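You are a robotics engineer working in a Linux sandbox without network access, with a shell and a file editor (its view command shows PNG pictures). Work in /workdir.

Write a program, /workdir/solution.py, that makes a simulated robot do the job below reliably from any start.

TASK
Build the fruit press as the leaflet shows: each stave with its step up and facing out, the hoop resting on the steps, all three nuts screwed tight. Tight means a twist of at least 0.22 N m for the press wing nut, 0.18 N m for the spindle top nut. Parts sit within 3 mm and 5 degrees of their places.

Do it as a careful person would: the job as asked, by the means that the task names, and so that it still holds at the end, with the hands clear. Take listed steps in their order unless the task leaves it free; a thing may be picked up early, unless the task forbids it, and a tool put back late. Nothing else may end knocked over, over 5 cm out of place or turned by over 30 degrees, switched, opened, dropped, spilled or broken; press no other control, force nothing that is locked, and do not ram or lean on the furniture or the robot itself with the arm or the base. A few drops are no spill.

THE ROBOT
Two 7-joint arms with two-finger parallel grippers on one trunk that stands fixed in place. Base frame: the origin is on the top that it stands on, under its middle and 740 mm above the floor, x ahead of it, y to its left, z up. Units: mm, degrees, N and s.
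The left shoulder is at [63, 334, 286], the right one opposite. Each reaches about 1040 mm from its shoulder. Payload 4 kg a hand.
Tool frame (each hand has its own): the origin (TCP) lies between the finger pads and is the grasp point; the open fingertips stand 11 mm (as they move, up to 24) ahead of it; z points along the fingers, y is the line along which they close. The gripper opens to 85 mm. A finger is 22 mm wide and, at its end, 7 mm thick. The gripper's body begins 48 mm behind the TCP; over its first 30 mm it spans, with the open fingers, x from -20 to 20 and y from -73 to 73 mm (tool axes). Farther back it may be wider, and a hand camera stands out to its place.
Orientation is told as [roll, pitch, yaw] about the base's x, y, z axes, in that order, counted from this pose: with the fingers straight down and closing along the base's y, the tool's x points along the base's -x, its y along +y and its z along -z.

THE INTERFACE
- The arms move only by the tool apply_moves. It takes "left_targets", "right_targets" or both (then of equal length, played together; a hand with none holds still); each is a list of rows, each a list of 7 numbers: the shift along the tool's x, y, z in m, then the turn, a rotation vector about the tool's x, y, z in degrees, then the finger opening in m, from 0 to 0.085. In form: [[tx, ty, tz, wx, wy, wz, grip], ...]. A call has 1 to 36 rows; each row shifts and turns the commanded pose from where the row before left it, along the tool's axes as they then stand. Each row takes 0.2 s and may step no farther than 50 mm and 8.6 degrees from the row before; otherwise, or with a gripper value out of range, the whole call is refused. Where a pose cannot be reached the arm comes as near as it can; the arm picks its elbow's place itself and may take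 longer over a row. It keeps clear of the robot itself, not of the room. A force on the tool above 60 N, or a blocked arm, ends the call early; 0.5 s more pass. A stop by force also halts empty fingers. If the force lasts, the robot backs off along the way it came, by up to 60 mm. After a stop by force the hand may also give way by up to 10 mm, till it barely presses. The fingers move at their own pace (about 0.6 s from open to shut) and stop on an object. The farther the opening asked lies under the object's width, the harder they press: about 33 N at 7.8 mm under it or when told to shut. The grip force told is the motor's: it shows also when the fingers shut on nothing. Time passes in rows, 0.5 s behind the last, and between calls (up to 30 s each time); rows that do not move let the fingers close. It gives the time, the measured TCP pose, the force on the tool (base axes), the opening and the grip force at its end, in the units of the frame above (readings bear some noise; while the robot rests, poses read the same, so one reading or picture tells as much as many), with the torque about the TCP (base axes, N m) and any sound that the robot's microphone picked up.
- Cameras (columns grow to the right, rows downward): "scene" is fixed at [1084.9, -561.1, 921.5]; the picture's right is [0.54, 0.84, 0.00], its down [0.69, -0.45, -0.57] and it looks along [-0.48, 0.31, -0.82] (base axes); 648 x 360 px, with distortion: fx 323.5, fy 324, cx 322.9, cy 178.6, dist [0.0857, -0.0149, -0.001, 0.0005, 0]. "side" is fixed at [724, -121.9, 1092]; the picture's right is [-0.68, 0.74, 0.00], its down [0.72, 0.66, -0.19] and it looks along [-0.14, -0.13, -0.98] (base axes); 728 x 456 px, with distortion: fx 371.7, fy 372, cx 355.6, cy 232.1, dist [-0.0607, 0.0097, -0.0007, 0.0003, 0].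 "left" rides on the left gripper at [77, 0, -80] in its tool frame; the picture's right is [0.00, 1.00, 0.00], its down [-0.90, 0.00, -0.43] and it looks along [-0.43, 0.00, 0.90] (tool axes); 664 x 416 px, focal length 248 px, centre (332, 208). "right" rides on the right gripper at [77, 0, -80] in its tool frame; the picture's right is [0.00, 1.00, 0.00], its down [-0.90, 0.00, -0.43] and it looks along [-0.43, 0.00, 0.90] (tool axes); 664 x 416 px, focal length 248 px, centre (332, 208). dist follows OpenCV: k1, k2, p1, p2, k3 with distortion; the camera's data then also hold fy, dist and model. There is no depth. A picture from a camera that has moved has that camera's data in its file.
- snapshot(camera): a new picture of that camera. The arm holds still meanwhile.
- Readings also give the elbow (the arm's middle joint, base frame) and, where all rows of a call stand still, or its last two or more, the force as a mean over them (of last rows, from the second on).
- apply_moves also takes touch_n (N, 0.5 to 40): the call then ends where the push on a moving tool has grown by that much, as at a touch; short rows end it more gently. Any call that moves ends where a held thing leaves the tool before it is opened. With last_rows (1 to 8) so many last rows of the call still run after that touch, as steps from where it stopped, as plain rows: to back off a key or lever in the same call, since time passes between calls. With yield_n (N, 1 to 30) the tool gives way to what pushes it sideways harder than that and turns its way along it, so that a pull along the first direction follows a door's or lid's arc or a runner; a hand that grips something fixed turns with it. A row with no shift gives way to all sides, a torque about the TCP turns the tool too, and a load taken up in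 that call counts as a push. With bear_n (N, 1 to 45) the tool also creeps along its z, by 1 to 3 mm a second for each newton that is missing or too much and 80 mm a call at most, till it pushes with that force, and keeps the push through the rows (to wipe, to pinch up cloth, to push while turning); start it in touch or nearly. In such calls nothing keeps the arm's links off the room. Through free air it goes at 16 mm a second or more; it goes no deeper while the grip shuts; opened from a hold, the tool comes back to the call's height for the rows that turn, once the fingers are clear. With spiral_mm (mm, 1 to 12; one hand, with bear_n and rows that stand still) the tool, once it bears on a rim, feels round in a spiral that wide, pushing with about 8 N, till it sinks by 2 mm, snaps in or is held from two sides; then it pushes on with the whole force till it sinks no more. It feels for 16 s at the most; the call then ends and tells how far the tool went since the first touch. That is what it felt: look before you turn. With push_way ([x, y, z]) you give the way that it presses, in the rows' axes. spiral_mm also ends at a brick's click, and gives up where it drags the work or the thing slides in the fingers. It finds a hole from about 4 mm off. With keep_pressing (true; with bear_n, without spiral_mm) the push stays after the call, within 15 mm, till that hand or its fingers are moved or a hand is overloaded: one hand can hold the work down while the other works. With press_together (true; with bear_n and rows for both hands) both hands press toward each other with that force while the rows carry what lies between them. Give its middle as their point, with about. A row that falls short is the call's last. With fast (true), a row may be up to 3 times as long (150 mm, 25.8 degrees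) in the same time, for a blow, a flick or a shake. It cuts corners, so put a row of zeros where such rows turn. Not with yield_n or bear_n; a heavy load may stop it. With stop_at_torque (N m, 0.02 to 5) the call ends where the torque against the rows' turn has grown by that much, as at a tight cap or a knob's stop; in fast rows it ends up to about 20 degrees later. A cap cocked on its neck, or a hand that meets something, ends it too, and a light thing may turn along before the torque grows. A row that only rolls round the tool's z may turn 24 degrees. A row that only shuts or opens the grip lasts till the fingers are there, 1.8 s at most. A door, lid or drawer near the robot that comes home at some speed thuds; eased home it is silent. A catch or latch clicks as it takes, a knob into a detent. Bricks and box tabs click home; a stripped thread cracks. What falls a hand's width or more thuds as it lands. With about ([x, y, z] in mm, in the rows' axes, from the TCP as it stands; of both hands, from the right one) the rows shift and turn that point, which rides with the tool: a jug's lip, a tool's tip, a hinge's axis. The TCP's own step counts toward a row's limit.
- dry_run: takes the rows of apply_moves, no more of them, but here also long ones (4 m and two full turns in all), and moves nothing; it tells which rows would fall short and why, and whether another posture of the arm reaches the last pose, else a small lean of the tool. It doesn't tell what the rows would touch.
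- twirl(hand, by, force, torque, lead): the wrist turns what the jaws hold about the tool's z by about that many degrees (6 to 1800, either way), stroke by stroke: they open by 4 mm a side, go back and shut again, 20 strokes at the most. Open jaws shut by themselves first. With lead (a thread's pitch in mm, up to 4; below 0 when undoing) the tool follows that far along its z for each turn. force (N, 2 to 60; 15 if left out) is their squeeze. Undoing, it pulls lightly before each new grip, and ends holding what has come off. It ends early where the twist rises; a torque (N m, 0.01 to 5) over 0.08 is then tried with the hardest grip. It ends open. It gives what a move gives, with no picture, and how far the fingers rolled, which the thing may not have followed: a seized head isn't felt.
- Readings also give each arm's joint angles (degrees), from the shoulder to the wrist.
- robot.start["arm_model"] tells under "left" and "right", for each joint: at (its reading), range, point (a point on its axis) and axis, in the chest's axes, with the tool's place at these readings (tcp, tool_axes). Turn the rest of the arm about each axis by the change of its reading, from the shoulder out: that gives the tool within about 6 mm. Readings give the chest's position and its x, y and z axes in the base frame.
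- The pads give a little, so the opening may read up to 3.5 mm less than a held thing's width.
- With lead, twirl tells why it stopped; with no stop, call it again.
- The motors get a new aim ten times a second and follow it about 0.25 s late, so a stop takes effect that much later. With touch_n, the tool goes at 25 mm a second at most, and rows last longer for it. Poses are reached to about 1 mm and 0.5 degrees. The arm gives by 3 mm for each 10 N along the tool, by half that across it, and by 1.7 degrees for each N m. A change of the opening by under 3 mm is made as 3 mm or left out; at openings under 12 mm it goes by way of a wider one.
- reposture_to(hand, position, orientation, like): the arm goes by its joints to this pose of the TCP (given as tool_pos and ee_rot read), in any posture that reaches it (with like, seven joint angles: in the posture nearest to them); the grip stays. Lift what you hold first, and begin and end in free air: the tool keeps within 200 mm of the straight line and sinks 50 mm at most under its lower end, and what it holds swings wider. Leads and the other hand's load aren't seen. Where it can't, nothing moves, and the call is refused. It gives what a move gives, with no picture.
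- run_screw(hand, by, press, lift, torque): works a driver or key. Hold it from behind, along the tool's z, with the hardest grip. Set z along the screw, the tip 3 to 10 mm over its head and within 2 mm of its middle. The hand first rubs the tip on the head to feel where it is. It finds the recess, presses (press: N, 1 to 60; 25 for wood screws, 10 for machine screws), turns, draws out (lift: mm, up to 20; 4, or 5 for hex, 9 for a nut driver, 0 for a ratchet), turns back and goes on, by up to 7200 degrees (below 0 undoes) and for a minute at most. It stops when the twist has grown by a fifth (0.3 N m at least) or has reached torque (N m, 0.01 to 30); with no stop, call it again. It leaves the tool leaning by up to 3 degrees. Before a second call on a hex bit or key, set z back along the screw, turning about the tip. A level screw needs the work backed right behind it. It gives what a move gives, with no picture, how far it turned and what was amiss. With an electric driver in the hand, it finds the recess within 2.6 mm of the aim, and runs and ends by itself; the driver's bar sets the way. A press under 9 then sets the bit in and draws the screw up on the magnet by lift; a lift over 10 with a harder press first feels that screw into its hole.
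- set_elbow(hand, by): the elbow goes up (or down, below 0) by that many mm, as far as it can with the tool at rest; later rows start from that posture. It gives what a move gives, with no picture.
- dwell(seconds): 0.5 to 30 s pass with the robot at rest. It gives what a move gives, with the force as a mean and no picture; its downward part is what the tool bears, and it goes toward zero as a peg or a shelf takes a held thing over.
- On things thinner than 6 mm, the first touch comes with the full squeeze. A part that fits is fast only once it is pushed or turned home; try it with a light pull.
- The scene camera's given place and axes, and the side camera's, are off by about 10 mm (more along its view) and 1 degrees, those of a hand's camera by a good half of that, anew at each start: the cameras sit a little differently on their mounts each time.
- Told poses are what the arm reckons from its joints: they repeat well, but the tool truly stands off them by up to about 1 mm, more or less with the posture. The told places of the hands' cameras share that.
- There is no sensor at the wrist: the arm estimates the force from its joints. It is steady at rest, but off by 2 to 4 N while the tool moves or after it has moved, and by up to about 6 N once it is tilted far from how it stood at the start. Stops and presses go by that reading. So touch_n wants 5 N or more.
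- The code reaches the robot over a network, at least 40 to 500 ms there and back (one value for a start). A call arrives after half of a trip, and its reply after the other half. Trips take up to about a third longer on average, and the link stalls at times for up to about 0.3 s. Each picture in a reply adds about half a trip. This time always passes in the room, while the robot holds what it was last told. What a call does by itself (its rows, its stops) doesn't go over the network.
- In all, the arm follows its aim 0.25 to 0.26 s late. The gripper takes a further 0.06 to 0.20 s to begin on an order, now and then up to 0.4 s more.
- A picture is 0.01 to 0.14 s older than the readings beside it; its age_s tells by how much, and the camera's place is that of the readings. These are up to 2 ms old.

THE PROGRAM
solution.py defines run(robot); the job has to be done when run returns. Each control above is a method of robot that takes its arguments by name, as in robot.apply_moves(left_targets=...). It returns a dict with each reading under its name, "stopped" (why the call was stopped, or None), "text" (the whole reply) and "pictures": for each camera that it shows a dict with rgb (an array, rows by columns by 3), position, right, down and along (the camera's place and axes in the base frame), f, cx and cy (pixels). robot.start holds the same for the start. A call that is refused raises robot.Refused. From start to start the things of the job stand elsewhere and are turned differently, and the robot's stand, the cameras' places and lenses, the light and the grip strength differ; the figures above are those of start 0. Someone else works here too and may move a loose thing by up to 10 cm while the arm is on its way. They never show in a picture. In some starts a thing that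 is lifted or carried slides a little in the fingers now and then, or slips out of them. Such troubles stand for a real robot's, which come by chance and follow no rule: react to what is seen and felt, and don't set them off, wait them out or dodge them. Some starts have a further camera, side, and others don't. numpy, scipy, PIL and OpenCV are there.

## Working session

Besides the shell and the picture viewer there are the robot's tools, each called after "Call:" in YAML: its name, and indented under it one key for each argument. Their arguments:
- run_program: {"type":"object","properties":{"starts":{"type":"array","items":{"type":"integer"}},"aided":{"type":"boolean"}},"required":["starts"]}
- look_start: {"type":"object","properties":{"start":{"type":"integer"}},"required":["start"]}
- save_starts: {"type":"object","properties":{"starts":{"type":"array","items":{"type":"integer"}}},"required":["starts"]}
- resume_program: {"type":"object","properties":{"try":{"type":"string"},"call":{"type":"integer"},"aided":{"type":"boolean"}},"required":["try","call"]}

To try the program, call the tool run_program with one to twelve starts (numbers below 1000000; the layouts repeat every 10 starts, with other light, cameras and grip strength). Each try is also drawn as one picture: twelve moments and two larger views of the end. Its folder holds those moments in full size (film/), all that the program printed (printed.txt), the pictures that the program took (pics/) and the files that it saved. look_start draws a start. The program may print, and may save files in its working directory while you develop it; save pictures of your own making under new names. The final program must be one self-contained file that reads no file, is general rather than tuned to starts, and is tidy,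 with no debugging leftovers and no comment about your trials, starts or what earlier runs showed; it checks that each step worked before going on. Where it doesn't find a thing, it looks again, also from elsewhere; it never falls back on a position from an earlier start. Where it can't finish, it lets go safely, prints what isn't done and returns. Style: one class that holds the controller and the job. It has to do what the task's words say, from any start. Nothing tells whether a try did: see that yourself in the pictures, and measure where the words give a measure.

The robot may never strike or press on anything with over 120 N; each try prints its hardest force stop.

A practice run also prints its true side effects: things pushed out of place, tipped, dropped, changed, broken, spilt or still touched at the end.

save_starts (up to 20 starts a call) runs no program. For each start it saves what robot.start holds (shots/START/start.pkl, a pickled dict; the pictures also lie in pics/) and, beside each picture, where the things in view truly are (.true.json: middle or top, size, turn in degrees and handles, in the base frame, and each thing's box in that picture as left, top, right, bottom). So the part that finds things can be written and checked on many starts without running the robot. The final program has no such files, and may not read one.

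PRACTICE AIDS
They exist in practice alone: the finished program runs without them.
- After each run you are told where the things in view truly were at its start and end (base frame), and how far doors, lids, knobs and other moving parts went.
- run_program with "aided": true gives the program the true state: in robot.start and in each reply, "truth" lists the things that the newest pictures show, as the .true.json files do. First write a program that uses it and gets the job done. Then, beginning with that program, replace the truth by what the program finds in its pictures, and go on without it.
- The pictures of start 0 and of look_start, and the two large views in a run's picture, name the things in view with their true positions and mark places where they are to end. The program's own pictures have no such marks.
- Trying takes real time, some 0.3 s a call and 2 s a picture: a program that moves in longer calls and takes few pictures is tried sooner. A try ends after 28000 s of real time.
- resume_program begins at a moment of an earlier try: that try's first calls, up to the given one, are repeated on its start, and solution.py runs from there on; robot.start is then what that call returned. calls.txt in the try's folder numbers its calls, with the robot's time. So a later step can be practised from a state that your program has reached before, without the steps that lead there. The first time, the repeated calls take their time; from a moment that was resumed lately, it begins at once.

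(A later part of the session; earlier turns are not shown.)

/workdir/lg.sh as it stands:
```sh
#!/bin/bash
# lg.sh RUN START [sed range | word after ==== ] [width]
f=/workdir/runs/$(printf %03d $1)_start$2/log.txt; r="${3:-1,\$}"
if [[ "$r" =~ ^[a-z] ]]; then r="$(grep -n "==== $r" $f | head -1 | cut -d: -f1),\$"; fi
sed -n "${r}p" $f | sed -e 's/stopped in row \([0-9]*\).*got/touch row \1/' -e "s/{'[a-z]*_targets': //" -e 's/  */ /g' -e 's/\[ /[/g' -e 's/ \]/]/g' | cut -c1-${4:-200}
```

```bash
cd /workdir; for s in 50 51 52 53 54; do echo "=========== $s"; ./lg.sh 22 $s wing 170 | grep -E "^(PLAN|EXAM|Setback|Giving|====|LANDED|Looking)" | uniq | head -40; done
```

```text
=========== 50
==== wing nut: call 296, t702.4, real 1173 s, cpu 127 s, 226 MB
EXAMINED wing nut True [475.0, -356.5, 8.8] rpy [90.0, -0.0, -137.3]
PLAN wing nut right final False score -11.2 w42 grip [0.0, -20.1, 22.6] rpy [0.0, 50.0, -90.0] tilt 40->32 to [458.6, 44.5, 2.7] rpy [-18.0, 0.0, 30.0] 27.9s
EXAMINED wing nut True [458.6, 42.4, 0.0] rpy [0.0, 0.0, 29.3]
PLAN wing nut right final True score 4.7 w42 grip [0.0, 0.0, 28.9] rpy [0.0, 0.0, -90.0] tilt 0->0 to [476.9, -183.3, 186.0] rpy [0.0, 0.0, 5.5] 11.9s
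LANDED wing nut True calls 2 [0.0, -0.2, 7.4] [0.2, -0.3, 0.3]
==== wing nut: call 369, t952.2, real 1719 s, cpu 158 s, 232 MB
EXAMINED wing nut True [177.9, -376.3, 13.3] rpy [121.5, 0.2, -37.4]
PLAN wing nut right final False score -27.0 w11 grip [7.2, 26.4, 5.5] rpy [90.0, 0.0, 150.0] tilt 43->30 to [258.7, -259.4, 26.3] rpy [90.0, 0.0, 90.1] 61.5s
EXAMINED wing nut True [259.0, -259.8, 26.7] rpy [90.8, 15.1, 90.3]
PLAN wing nut right final False score -6.9 w42 grip [0.0, -17.3, 25.5] rpy [0.0, 60.0, -90.0] tilt 34->60 to [377.3, 45.2, 0.0] rpy [0.0, 0.0, -150.0] 47.0s
Setback with the wing nut: the fingers did not get hold of it.
EXAMINED wing nut True [253.4, -259.9, 26.5] rpy [88.3, 16.1, 81.5]
PLAN wing nut right final False score -8.7 w42 grip [0.0, -16.0, 24.7] rpy [0.0, -60.0, 90.0] tilt 32->42 to [357.3, 45.2, 2.7] rpy [-18.0, 0.0, -120.0] 16.5s
EXAMINED wing nut True [356.5, 45.3, 0.0] rpy [-0.0, 0.0, 57.7]
PLAN wing nut right final True score 4.3 w42 grip [0.0, 0.0, 28.9] rpy [0.0, 0.0, -90.0] tilt 0->0 to [639.0, -167.8, 186.0] rpy [0.0, 0.0, 4.9] 2.2s
LANDED wing nut True calls 2 [0.3, -0.3, 7.6] [-0.1, -0.3, -0.1]
==== bar: call 476, t1335.9, real 2544 s, cpu 256 s, 268 MB
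EXAMINED bar True [264.0, -335.2, 18.7] rpy [-2.5, -0.5, 0.0]
PLAN bar right final True score 0.3 w27.6 grip [10.0, 0.0, 23.3] rpy [0.0, -30.0, 180.0] tilt 30->30 to [557.5, -174.3, 230.5] rpy [0.0, 0.0, -175.2] 0.3s
==== top nut: call 496, t1382.0, real 2619 s, cpu 264 s, 268 MB
EXAMINED top nut True [971.0, -358.5, 9.6] rpy [-4.6, -10.3, 0.9]
PLAN top nut right final False score -6.5 w27 grip [3.2, 0.0, 30.0] rpy [0.0, 30.0, 0.0] tilt 41->30 to [457.1, 44.8, 0.0] rpy [0.0, 0.0, 120.0] 7.7s
EXAMINED top nut True [454.5, 46.1, 0.4] rpy [-2.4, -2.1, 0.0]
PLAN top nut right final True score 4.5 w27 grip [0.0, 0.0, 29.0] rpy [0.0, 0.0, 0.0] tilt 3->0 to [557.1, -175.2, 242.5] rpy [0.0, 0.0, 65.0] 8.5s
LANDED top nut True calls 2 [0.2, -0.9, 4.8] [-0.1, 0.3, 0.0]
EXAMINED top nut True [558.6, -174.9, 242.8] rpy [-0.0, -0.0, 3.4]
==== end 1646.6 real 3195 cpu 291
=========== 51
==== wing nut: call 354, t693.9, real 1268 s, cpu 128 s, 226 MB
EXAMINED wing nut True [351.9, -392.1, 8.6] rpy [90.0, 18.4, -149.5]
PLAN wing nut right final False score -25.9 w11 grip [-11.7, 24.8, 5.5] rpy [-90.0, 0.0, 40.0] tilt 22->40 to [364.5, -260.0, 26.3] rpy [90.0, 0.0, 89.8] 73.4s
EXAMINED wing nut True [366.3, -259.2, 26.6] rpy [86.7, 10.6, 75.4]
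PLAN wing nut right final False score -5.2 w42 grip [0.0, 14.1, 27.3] rpy [0.0, 50.0, 90.0] tilt 38->50 to [441.1, 35.4, 0.0] rpy [0.0, 0.0, 30.0] 26.8s
Setback with the wing nut: the fingers did not get hold of it.
EXAMINED wing nut True [368.4, -263.4, 27.4] rpy [-111.0, -1.0, -61.9]
PLAN wing nut left final False score -17.9 w42 grip [0.0, 12.6, 10.9] rpy [180.0, -70.0, 90.0] tilt 1->20 to [260.0, -191.2, 26.3] rpy [90.0, 0.0, 89.6] 45.1s
EXAMINED wing nut True [259.5, -188.9, 23.4] rpy [90.3, 15.7, 90.3]
PLAN wing nut left final False score -11.6 w42 grip [0.0, 19.6, 19.0] rpy [0.0, 80.0, 90.0] tilt 19->62 to [381.1, 55.4, 2.7] rpy [18.0, 0.0, 90.0] 27.5s
Setback with the wing nut: found no clear way for the hand.
EXAMINED wing nut True [261.2, -188.7, 23.2] rpy [88.7, 12.4, 89.8]
PLAN wing nut left final False score -10.4 w42 grip [0.0, -18.1, 18.7] rpy [0.0, 80.0, -90.0] tilt 15->62 to [341.1, 55.4, 2.7] rpy [-18.0, 0.0, 180.0] 19.7s
EXAMINED wing nut True [338.9, 60.4, 0.0] rpy [-0.0, 0.0, -1.0]
PLAN wing nut left final True score 2.6 w42 grip [0.0, 0.0, 28.9] rpy [0.0, 0.0, -90.0] tilt 0->0 to [479.2, -168.7, 186.0] rpy [0.0, 0.0, -57.2] 5.2s
LANDED wing nut True calls 2 [-0.0, -0.6, 6.8] [-0.0, 0.2, 0.2]
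EXAMINED wing nut True [477.2, -167.6, 188.3] rpy [0.0, -0.0, -17.5]
==== wing nut: call 530, t1211.5, real 2329 s, cpu 291 s, 249 MB
EXAMINED wing nut True [202.5, -235.4, 16.6] rpy [-90.1, -18.8, 13.7]
PLAN wing nut left final PUSH score 0.0 w0 grip [-12.3, -27.5, 14.9] rpy [90.2, -76.4, 18.5] tilt 0->0 to [250.5, -235.4, 16.6] rpy [-90.1, -18.8, 13.7] 11.5s
EXAMINED wing nut True [245.2, -235.8, 17.0] rpy [-89.7, -20.4, 12.9]
PLAN wing nut left final PUSH score -0.7 w0 grip [-23.7, -28.2, 17.5] rpy [-89.7, -13.0, -159.6] tilt 0->0 to [293.2, -235.8, 17.0] rpy [-89.7, -20.4, 12.9] 25.5s
EXAMINED wing nut True [289.4, -237.4, 16.8] rpy [-90.3, -19.5, 9.7]
PLAN wing nut left final PUSH score -0.5 w0 grip [-12.1, -27.6, 13.4] rpy [91.9, -80.4, 17.6] tilt 0->0 to [337.4, -237.4, 16.8] rpy [-90.3, -19.5, 9.7] 11.8s
EXAMINED wing nut True [332.4, -237.5, 16.6] rpy [89.5, 18.7, -170.7]
PLAN wing nut left final PUSH score 0.0 w0 grip [22.3, 27.5, 10.1] rpy [-112.8, -69.4, 17.5] tilt 24->24 to [380.4, -237.5, 16.6] rpy [89.5, 18.7, -170.7] 27.7s
EXAMINED wing nut True [375.7, -232.8, 16.6] rpy [89.6, 19.1, -151.7]
PLAN wing nut left final False score -30.6 w11 grip [-2.3, 27.3, 5.5] rpy [90.0, 0.0, 170.0] tilt 29->10 to [321.8, -187.8, 26.3] rpy [90.0, 0.0, -90.2] 31.4s
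EXAMINED wing nut True [321.5, -188.5, 22.9] rpy [89.2, 13.2, -89.2]
PLAN wing nut left final False score -14.3 w42 grip [0.0, 19.6, 19.0] rpy [0.0, 80.0, 90.0] tilt 16->62 to [379.9, 57.2, 2.7] rpy [18.0, 0.0, 150.0] 15.2s
Setback with the wing nut: it did not come up with the hand.
EXAMINED wing nut True [317.3, -188.0, 26.3] rpy [-104.7, -6.9, 104.0]
PLAN wing nut left final False score -17.2 w42 grip [0.0, -19.6, 19.0] rpy [0.0, 80.0, -90.0] tilt 26->62 to [379.9, 57.2, 2.7] rpy [-18.0, 0.0, -30.0] 19.2s
EXAMINED wing nut True [378.7, 56.6, 0.0] rpy [-0.0, 0.0, 149.5]
PLAN wing nut right final True score -0.4 w42 grip [0.0, 0.0, 28.9] rpy [0.0, 0.0, -90.0] tilt 0->0 to [641.8, -158.8, 186.0] rpy [0.0, 0.0, 2.8] 2.5s
LANDED wing nut True calls 2 [-0.4, -0.4, 7.8] [0.1, -0.2, 0.1]
==== bar: call 684, t1708.8, real 3319 s, cpu 445 s, 254 MB
EXAMINED bar True [196.9, -352.6, 8.0] rpy [-0.0, 0.0, -9.0]
PLAN bar right final False score -16.4 w27.6 grip [0.0, 21.0, 27.9] rpy [0.0, -45.0, -90.0] tilt 45->45 to [379.3, 59.1, 0.0] rpy [0.0, 0.0, 90.0] 1.3s
EXAMINED bar True [379.8, 57.9, 0.0] rpy [-0.0, 0.0, -91.0]
=========== 52
==== wing nut: call 306, t623.7, real 1105 s, cpu 139 s, 226 MB
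EXAMINED wing nut True [401.3, -336.3, 15.3] rpy [-89.9, -24.8, 75.7]
PLAN wing nut right final False score -24.3 w11 grip [5.3, 26.3, 5.5] rpy [90.0, 0.0, 160.0] tilt 45->20 to [254.3, -167.8, 26.3] rpy [90.0, 0.0, 91.7] 86.6s
EXAMINED wing nut True [255.1, -168.4, 24.3] rpy [92.2, -14.5, 92.6]
PLAN wing nut right final False score -9.5 w42 grip [0.0, -18.7, 22.3] rpy [0.0, 70.0, -90.0] tilt 26->52 to [463.6, 49.6, 2.7] rpy [-18.0, 0.0, -150.0] 31.2s
EXAMINED wing nut True [463.1, 52.1, 0.0] rpy [0.0, 0.0, 31.3]
PLAN wing nut right final True score 4.7 w42 grip [0.0, 0.0, 28.9] rpy [0.0, 0.0, -90.0] tilt 0->0 to [482.0, -182.0, 186.0] rpy [0.0, 0.0, -5.9] 2.8s
LANDED wing nut True calls 2 [-0.3, -0.5, 7.2] [-0.1, -0.2, -0.2]
==== wing nut: call 399, t933.0, real 1837 s, cpu 215 s, 293 MB
EXAMINED wing nut True [144.4, -275.6, 16.7] rpy [-90.5, -18.9, 128.8]
PLAN wing nut right final False score -35.5 w11 grip [9.8, 24.9, 5.5] rpy [90.0, 0.0, 150.0] tilt 49->30 to [202.1, -168.7, 26.3] rpy [90.0, 0.0, 91.7] 83.2s
Setback with the wing nut: the fingers did not get hold of it.
EXAMINED wing nut True [143.1, -274.4, 16.6] rpy [89.1, 19.4, -35.4]
PLAN wing nut left final False score -28.8 w11 grip [0.0, 28.1, 5.5] rpy [-90.0, 0.0, 0.0] tilt 19->0 to [204.2, -238.7, 26.3] rpy [90.0, 0.0, 91.7] 38.1s
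Setback with the wing nut: found no clear way for the hand.
PLAN wing nut left final PUSH score -0.9 w0 grip [20.1, 26.7, -0.8] rpy [-124.5, 28.0, -37.2] tilt 48->48 to [106.3, -243.6, 16.6] rpy [89.1, 19.4, -35.4] 12.0s
EXAMINED wing nut True [112.0, -265.2, 8.6] rpy [89.8, -19.0, -10.1]
PLAN wing nut left final PUSH score -5.6 w0 grip [40.8, 13.8, 24.6] rpy [105.7, 31.4, 122.9] tilt 48->48 to [88.0, -223.6, 8.6] rpy [89.8, -19.0, -10.1] 5.8s
EXAMINED wing nut True [85.3, -232.0, 8.8] rpy [90.0, -19.6, 0.5]
PLAN wing nut left final False score -30.2 w11 grip [15.8, 22.4, 5.5] rpy [90.0, 0.0, 130.0] tilt 30->50 to [256.1, -237.1, 26.3] rpy [90.0, 0.0, 91.7] 34.3s
EXAMINED wing nut True [256.0, -238.8, 26.7] rpy [-91.0, -15.6, -86.7]
PLAN wing nut left final False score -11.9 w42 grip [0.0, -17.3, 25.5] rpy [0.0, 60.0, -90.0] tilt 34->60 to [464.6, 50.7, 0.0] rpy [0.0, 0.0, -30.0] 24.8s
Setback with the wing nut: the fingers did not get hold of it.
EXAMINED wing nut True [251.7, -238.2, 26.5] rpy [88.5, 16.3, 82.9]
PLAN wing nut left final False score -15.4 w42 grip [0.0, 16.2, 20.2] rpy [0.0, -60.0, -90.0] tilt 32->42 to [464.6, 50.7, 2.7] rpy [18.0, 0.0, 120.0] 41.5s
EXAMINED wing nut True [465.1, 50.2, 0.0] rpy [0.0, 0.0, 121.3]
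PLAN wing nut right final True score -0.3 w42 grip [0.0, 0.0, 28.9] rpy [0.0, 0.0, -90.0] tilt 0->0 to [646.3, -196.8, 186.0] rpy [0.0, 0.0, -5.2] 6.2s
LANDED wing nut True calls 2 [-0.3, -0.5, 7.4] [-0.1, -0.1, -0.1]
==== bar: call 563, t1525.8, real 3000 s, cpu 439 s, 293 MB
EXAMINED bar True [257.6, -347.2, 8.0] rpy [0.0, 0.0, 35.6]
PLAN bar right final False score -13.2 w27.6 grip [0.0, 14.9, 30.2] rpy [0.0, -30.0, -90.0] tilt 30->30 to [464.8, 50.7, 0.0] rpy [0.0, 0.0, 0.0] 0.8s
EXAMINED bar True [465.9, 52.0, 0.0] rpy [0.0, -0.0, 0.4]
PLAN bar right final True score 3.1 w27.6 grip [0.0, 0.0, 25.9] rpy [0.0, 0.0, 0.0] tilt 0->0 to [564.8, -189.3, 230.5] rpy [0.0, 0.0, 174.6] 0.3s
==== top nut: call 602, t1610.7, real 3114 s, cpu 455 s, 293 MB
EXAMINED top nut True [983.7, -215.1, 7.0] rpy [48.0, 0.0, 89.3]
PLAN top nut right final PUSH score -6.6 w0 grip [-27.4, 28.0, 9.5] rpy [-99.3, -71.3, 27.3] tilt 48->48 to [992.0, -167.8, 7.0] rpy [48.0, 0.0, 89.3] 0.5s
EXAMINED top nut True [1002.3, -189.7, 7.0] rpy [48.1, 0.0, 106.3]
Setback with the top nut: no grip brings it to its place.
EXAMINED top nut True [1002.0, -189.8, 7.1] rpy [48.2, 0.0, 106.4]
Setback with the top nut: no grip brings it to its place.
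=========== 53
==== wing nut: call 280, t533.8, real 986 s, cpu 126 s, 224 MB
EXAMINED wing nut True [367.0, -342.9, 8.0] rpy [-0.0, -0.0, -4.9]
PLAN wing nut right final False score -3.2 w42 grip [0.0, -2.3, 28.7] rpy [0.0, 10.0, -90.0] tilt 10->10 to [376.1, 41.1, 0.0] rpy [0.0, 0.0, 90.0] 10.3s
EXAMINED wing nut True [377.0, 38.7, 0.0] rpy [-0.0, 0.0, 90.0]
PLAN wing nut right final True score 4.4 w42 grip [0.0, 0.0, 28.9] rpy [0.0, 0.0, -90.0] tilt 0->0 to [474.1, -157.6, 186.0] rpy [0.0, 0.0, -0.9] 3.2s
LANDED wing nut True calls 2 [-0.1, -1.2, 8.0] [-0.1, -0.1, -0.3]
EXAMINED wing nut True [472.9, -159.1, 188.6] rpy [-0.0, 0.0, -25.0]
==== wing nut: call 379, t803.2, real 1500 s, cpu 161 s, 224 MB
EXAMINED wing nut True [126.8, -213.7, 14.9] rpy [128.1, -0.1, -93.5]
PLAN wing nut left final False score -22.4 w42 grip [0.0, -15.3, 2.7] rpy [180.0, 50.0, 90.0] tilt 2->40 to [360.9, -267.9, 26.3] rpy [-90.0, -0.0, -95.0] 54.7s
Setback with the wing nut: the hand was stopped on its way.
PLAN wing nut left final False score -23.7 w42 grip [0.0, 15.3, 2.7] rpy [180.0, -50.0, 90.0] tilt 2->40 to [274.4, -190.1, 26.3] rpy [90.0, 0.0, -95.0] 44.5s
EXAMINED wing nut True [273.6, -189.3, 27.0] rpy [91.3, -2.5, -94.8]
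PLAN wing nut left final False score -12.0 w42 grip [0.0, 13.2, 17.8] rpy [0.0, 80.0, 90.0] tilt 12->62 to [374.8, 40.9, 2.7] rpy [18.0, 0.0, 150.0] 31.9s
EXAMINED wing nut True [373.7, 39.0, 0.0] rpy [0.0, 0.0, 149.5]
PLAN wing nut right final True score -0.6 w42 grip [0.0, 0.0, 28.9] rpy [0.0, 0.0, -90.0] tilt 0->0 to [636.8, -160.5, 186.0] rpy [0.0, 0.0, -0.9] 5.9s
LANDED wing nut True calls 2 [-0.4, 0.4, 8.5] [0.2, -0.0, -0.2]
==== bar: call 480, t1161.0, real 2273 s, cpu 275 s, 308 MB
EXAMINED bar True [257.1, -333.9, 18.0] rpy [0.0, 0.0, 175.0]
PLAN bar right final True score 0.7 w27.6 grip [10.0, 0.0, 23.3] rpy [0.0, -30.0, 180.0] tilt 30->30 to [554.9, -159.5, 230.5] rpy [0.0, 0.0, 179.4] 0.3s
==== top nut: call 527, t1231.3, real 2463 s, cpu 285 s, 308 MB
EXAMINED top nut True [953.1, -146.7, 8.4] rpy [-1.6, -2.4, 0.2]
PLAN top nut right final False score -7.5 w27 grip [-8.1, 0.0, 28.5] rpy [0.0, 45.0, 180.0] tilt 46->45 to [476.7, 62.1, 0.0] rpy [0.0, 0.0, -60.0] 5.0s
EXAMINED top nut True [476.5, 59.2, 0.4] rpy [-1.8, 2.3, -0.0]
PLAN top nut right final True score 4.5 w27 grip [0.0, 0.0, 29.0] rpy [0.0, 0.0, 0.0] tilt 3->0 to [556.7, -157.9, 242.5] rpy [0.0, 0.0, 57.9] 17.0s
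LANDED top nut True calls 2 [-0.7, 0.6, 8.1] [0.2, -0.3, 0.3]
EXAMINED top nut True [557.4, -158.8, 242.3] rpy [-2.6, -0.6, 8.5]
==== end 1467.5 real 3119 cpu 308
=========== 54
==== wing nut: call 321, t623.6, real 1098 s, cpu 153 s, 225 MB
EXAMINED wing nut True [414.0, -298.9, 8.7] rpy [-90.4, -19.2, -173.0]
PLAN wing nut right final False score -23.1 w17.2 grip [0.0, 22.4, 8.6] rpy [90.0, 0.0, 180.0] tilt 19->0 to [366.8, -257.0, 26.3] rpy [90.0, -0.0, 91.7] 69.9s
EXAMINED wing nut True [365.3, -257.1, 26.5] rpy [-90.1, -15.0, -87.8]
PLAN wing nut right final False score -8.2 w42 grip [0.0, -16.2, 18.4] rpy [0.0, 80.0, -90.0] tilt 18->62 to [386.1, 42.1, 2.7] rpy [-18.0, 0.0, -150.0] 17.8s
EXAMINED wing nut True [385.5, 41.0, 0.0] rpy [0.0, -0.0, 29.2]
PLAN wing nut right final True score 4.5 w42 grip [0.0, 0.0, 28.9] rpy [0.0, 0.0, -90.0] tilt 0->0 to [464.5, -150.1, 186.0] rpy [0.0, 0.0, -5.5] 7.1s
Setback with the wing nut: the fingers did not get hold of it.
EXAMINED wing nut True [345.8, 86.8, 0.0] rpy [-0.0, 0.0, 33.5]
PLAN wing nut right final True score 4.6 w42 grip [0.0, 0.0, 28.9] rpy [0.0, 0.0, 90.0] tilt 0->0 to [464.5, -150.1, 186.0] rpy [0.0, 0.0, -5.5] 5.3s
LANDED wing nut True calls 4 [0.3, -0.8, 8.1] [0.0, -0.1, -0.2]
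==== wing nut: call 426, t963.6, real 1832 s, cpu 246 s, 242 MB
EXAMINED wing nut True [374.8, -126.3, 16.5] rpy [89.8, 13.8, 88.8]
PLAN wing nut right final False score -21.7 w17.2 grip [0.0, 22.4, 8.6] rpy [90.0, 0.0, 180.0] tilt 14->0 to [366.7, -258.4, 26.3] rpy [90.0, -0.0, 91.7] 81.1s
Setback with the wing nut: the fingers did not get hold of it.
EXAMINED wing nut True [377.1, -127.8, 16.9] rpy [-90.3, -19.9, -90.3]
PLAN wing nut right final False score -22.4 w17.2 grip [0.0, 22.4, 8.6] rpy [-90.0, 0.0, 0.0] tilt 20->0 to [366.7, -258.4, 26.3] rpy [90.0, -0.0, 91.7] 39.8s
EXAMINED wing nut True [368.1, -258.1, 26.5] rpy [89.9, -16.0, 91.8]
PLAN wing nut right final False score -6.9 w42 grip [0.0, 17.3, 25.5] rpy [0.0, 60.0, 90.0] tilt 34->60 to [385.9, 41.7, 0.0] rpy [0.0, 0.0, 30.0] 7.9s
Setback with the wing nut: the fingers did not get hold of it.
EXAMINED wing nut True [360.2, -256.4, 26.4] rpy [75.2, -18.9, 117.8]
PLAN wing nut right final False score -26.9 w11 grip [-2.5, 27.3, 5.5] rpy [-90.0, 0.0, 20.0] tilt 42->20 to [314.9, -259.7, 26.3] rpy [90.0, 0.0, 91.7] 37.8s
EXAMINED wing nut True [314.4, -257.1, 26.9] rpy [92.0, -14.7, 89.9]
PLAN wing nut right final False score -6.9 w42 grip [0.0, 17.3, 25.5] rpy [0.0, 60.0, 90.0] tilt 35->60 to [385.9, 41.7, 0.0] rpy [0.0, 0.0, 30.0] 8.3s
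Setback with the wing nut: the fingers did not get hold of it.
EXAMINED wing nut True [315.8, -264.8, 33.0] rpy [152.5, -21.5, 70.6]
PLAN wing nut right final False score -0.0 w18.0R grip [6.9, 5.9, -17.2] rpy [-174.5, 49.8, -128.4] tilt 16->16 to [380.4, 40.2, 26.0] rpy [152.5, -21.5, 70.6] 31.4s
EXAMINED wing nut True [365.1, 46.7, 8.6] rpy [89.7, -19.1, 79.7]
PLAN wing nut right final False score -22.7 w17.2 grip [3.9, 22.1, 8.6] rpy [90.0, 0.0, 170.0] tilt 9->10 to [259.7, -188.3, 26.3] rpy [90.0, 0.0, 92.1] 83.1s
EXAMINED wing nut True [260.0, -188.8, 26.5] rpy [89.5, -16.0, 92.6]
PLAN wing nut right final False score -6.8 w42 grip [0.0, 17.3, 25.5] rpy [0.0, 60.0, 90.0] tilt 33->60 to [385.9, 41.7, 0.0] rpy [0.0, 0.0, 30.0] 10.2s
EXAMINED wing nut True [387.9, 40.6, 0.0] rpy [0.0, 0.0, 30.2]
PLAN wing nut right final True score 4.5 w42 grip [0.0, 0.0, 28.9] rpy [0.0, 0.0, -90.0] tilt 0->0 to [627.5, -166.4, 186.0] rpy [0.0, 0.0, -5.7] 3.4s
LANDED wing nut True calls 2 [0.2, -0.3, 7.6] [-0.1, -0.4, 0.2]
EXAMINED wing nut True [628.5, -165.5, 191.8] rpy [-0.0, 0.0, -25.2]
==== bar: call 638, t1583.7, real 3090 s, cpu 502 s, 246 MB
EXAMINED bar True [250.4, -345.9, 15.3] rpy [26.4, 5.0, -101.0]
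PLAN bar right final False score -14.0 w27.6 grip [0.0, 19.6, 26.5] rpy [0.0, -45.0, -90.0] tilt 19->45 to [386.6, 42.7, 0.0] rpy [0.0, 0.0, 90.0] 0.7s
EXAMINED bar True [384.5, 43.4, 0.0] rpy [-0.0, -0.0, 90.8]
PLAN bar right final True score 2.8 w27.6 grip [0.0, 0.0, 25.9] rpy [0.0, 0.0, 0.0] tilt 0->0 to [546.6, -157.3, 230.5] rpy [0.0, 0.0, 174.4] 0.5s
```

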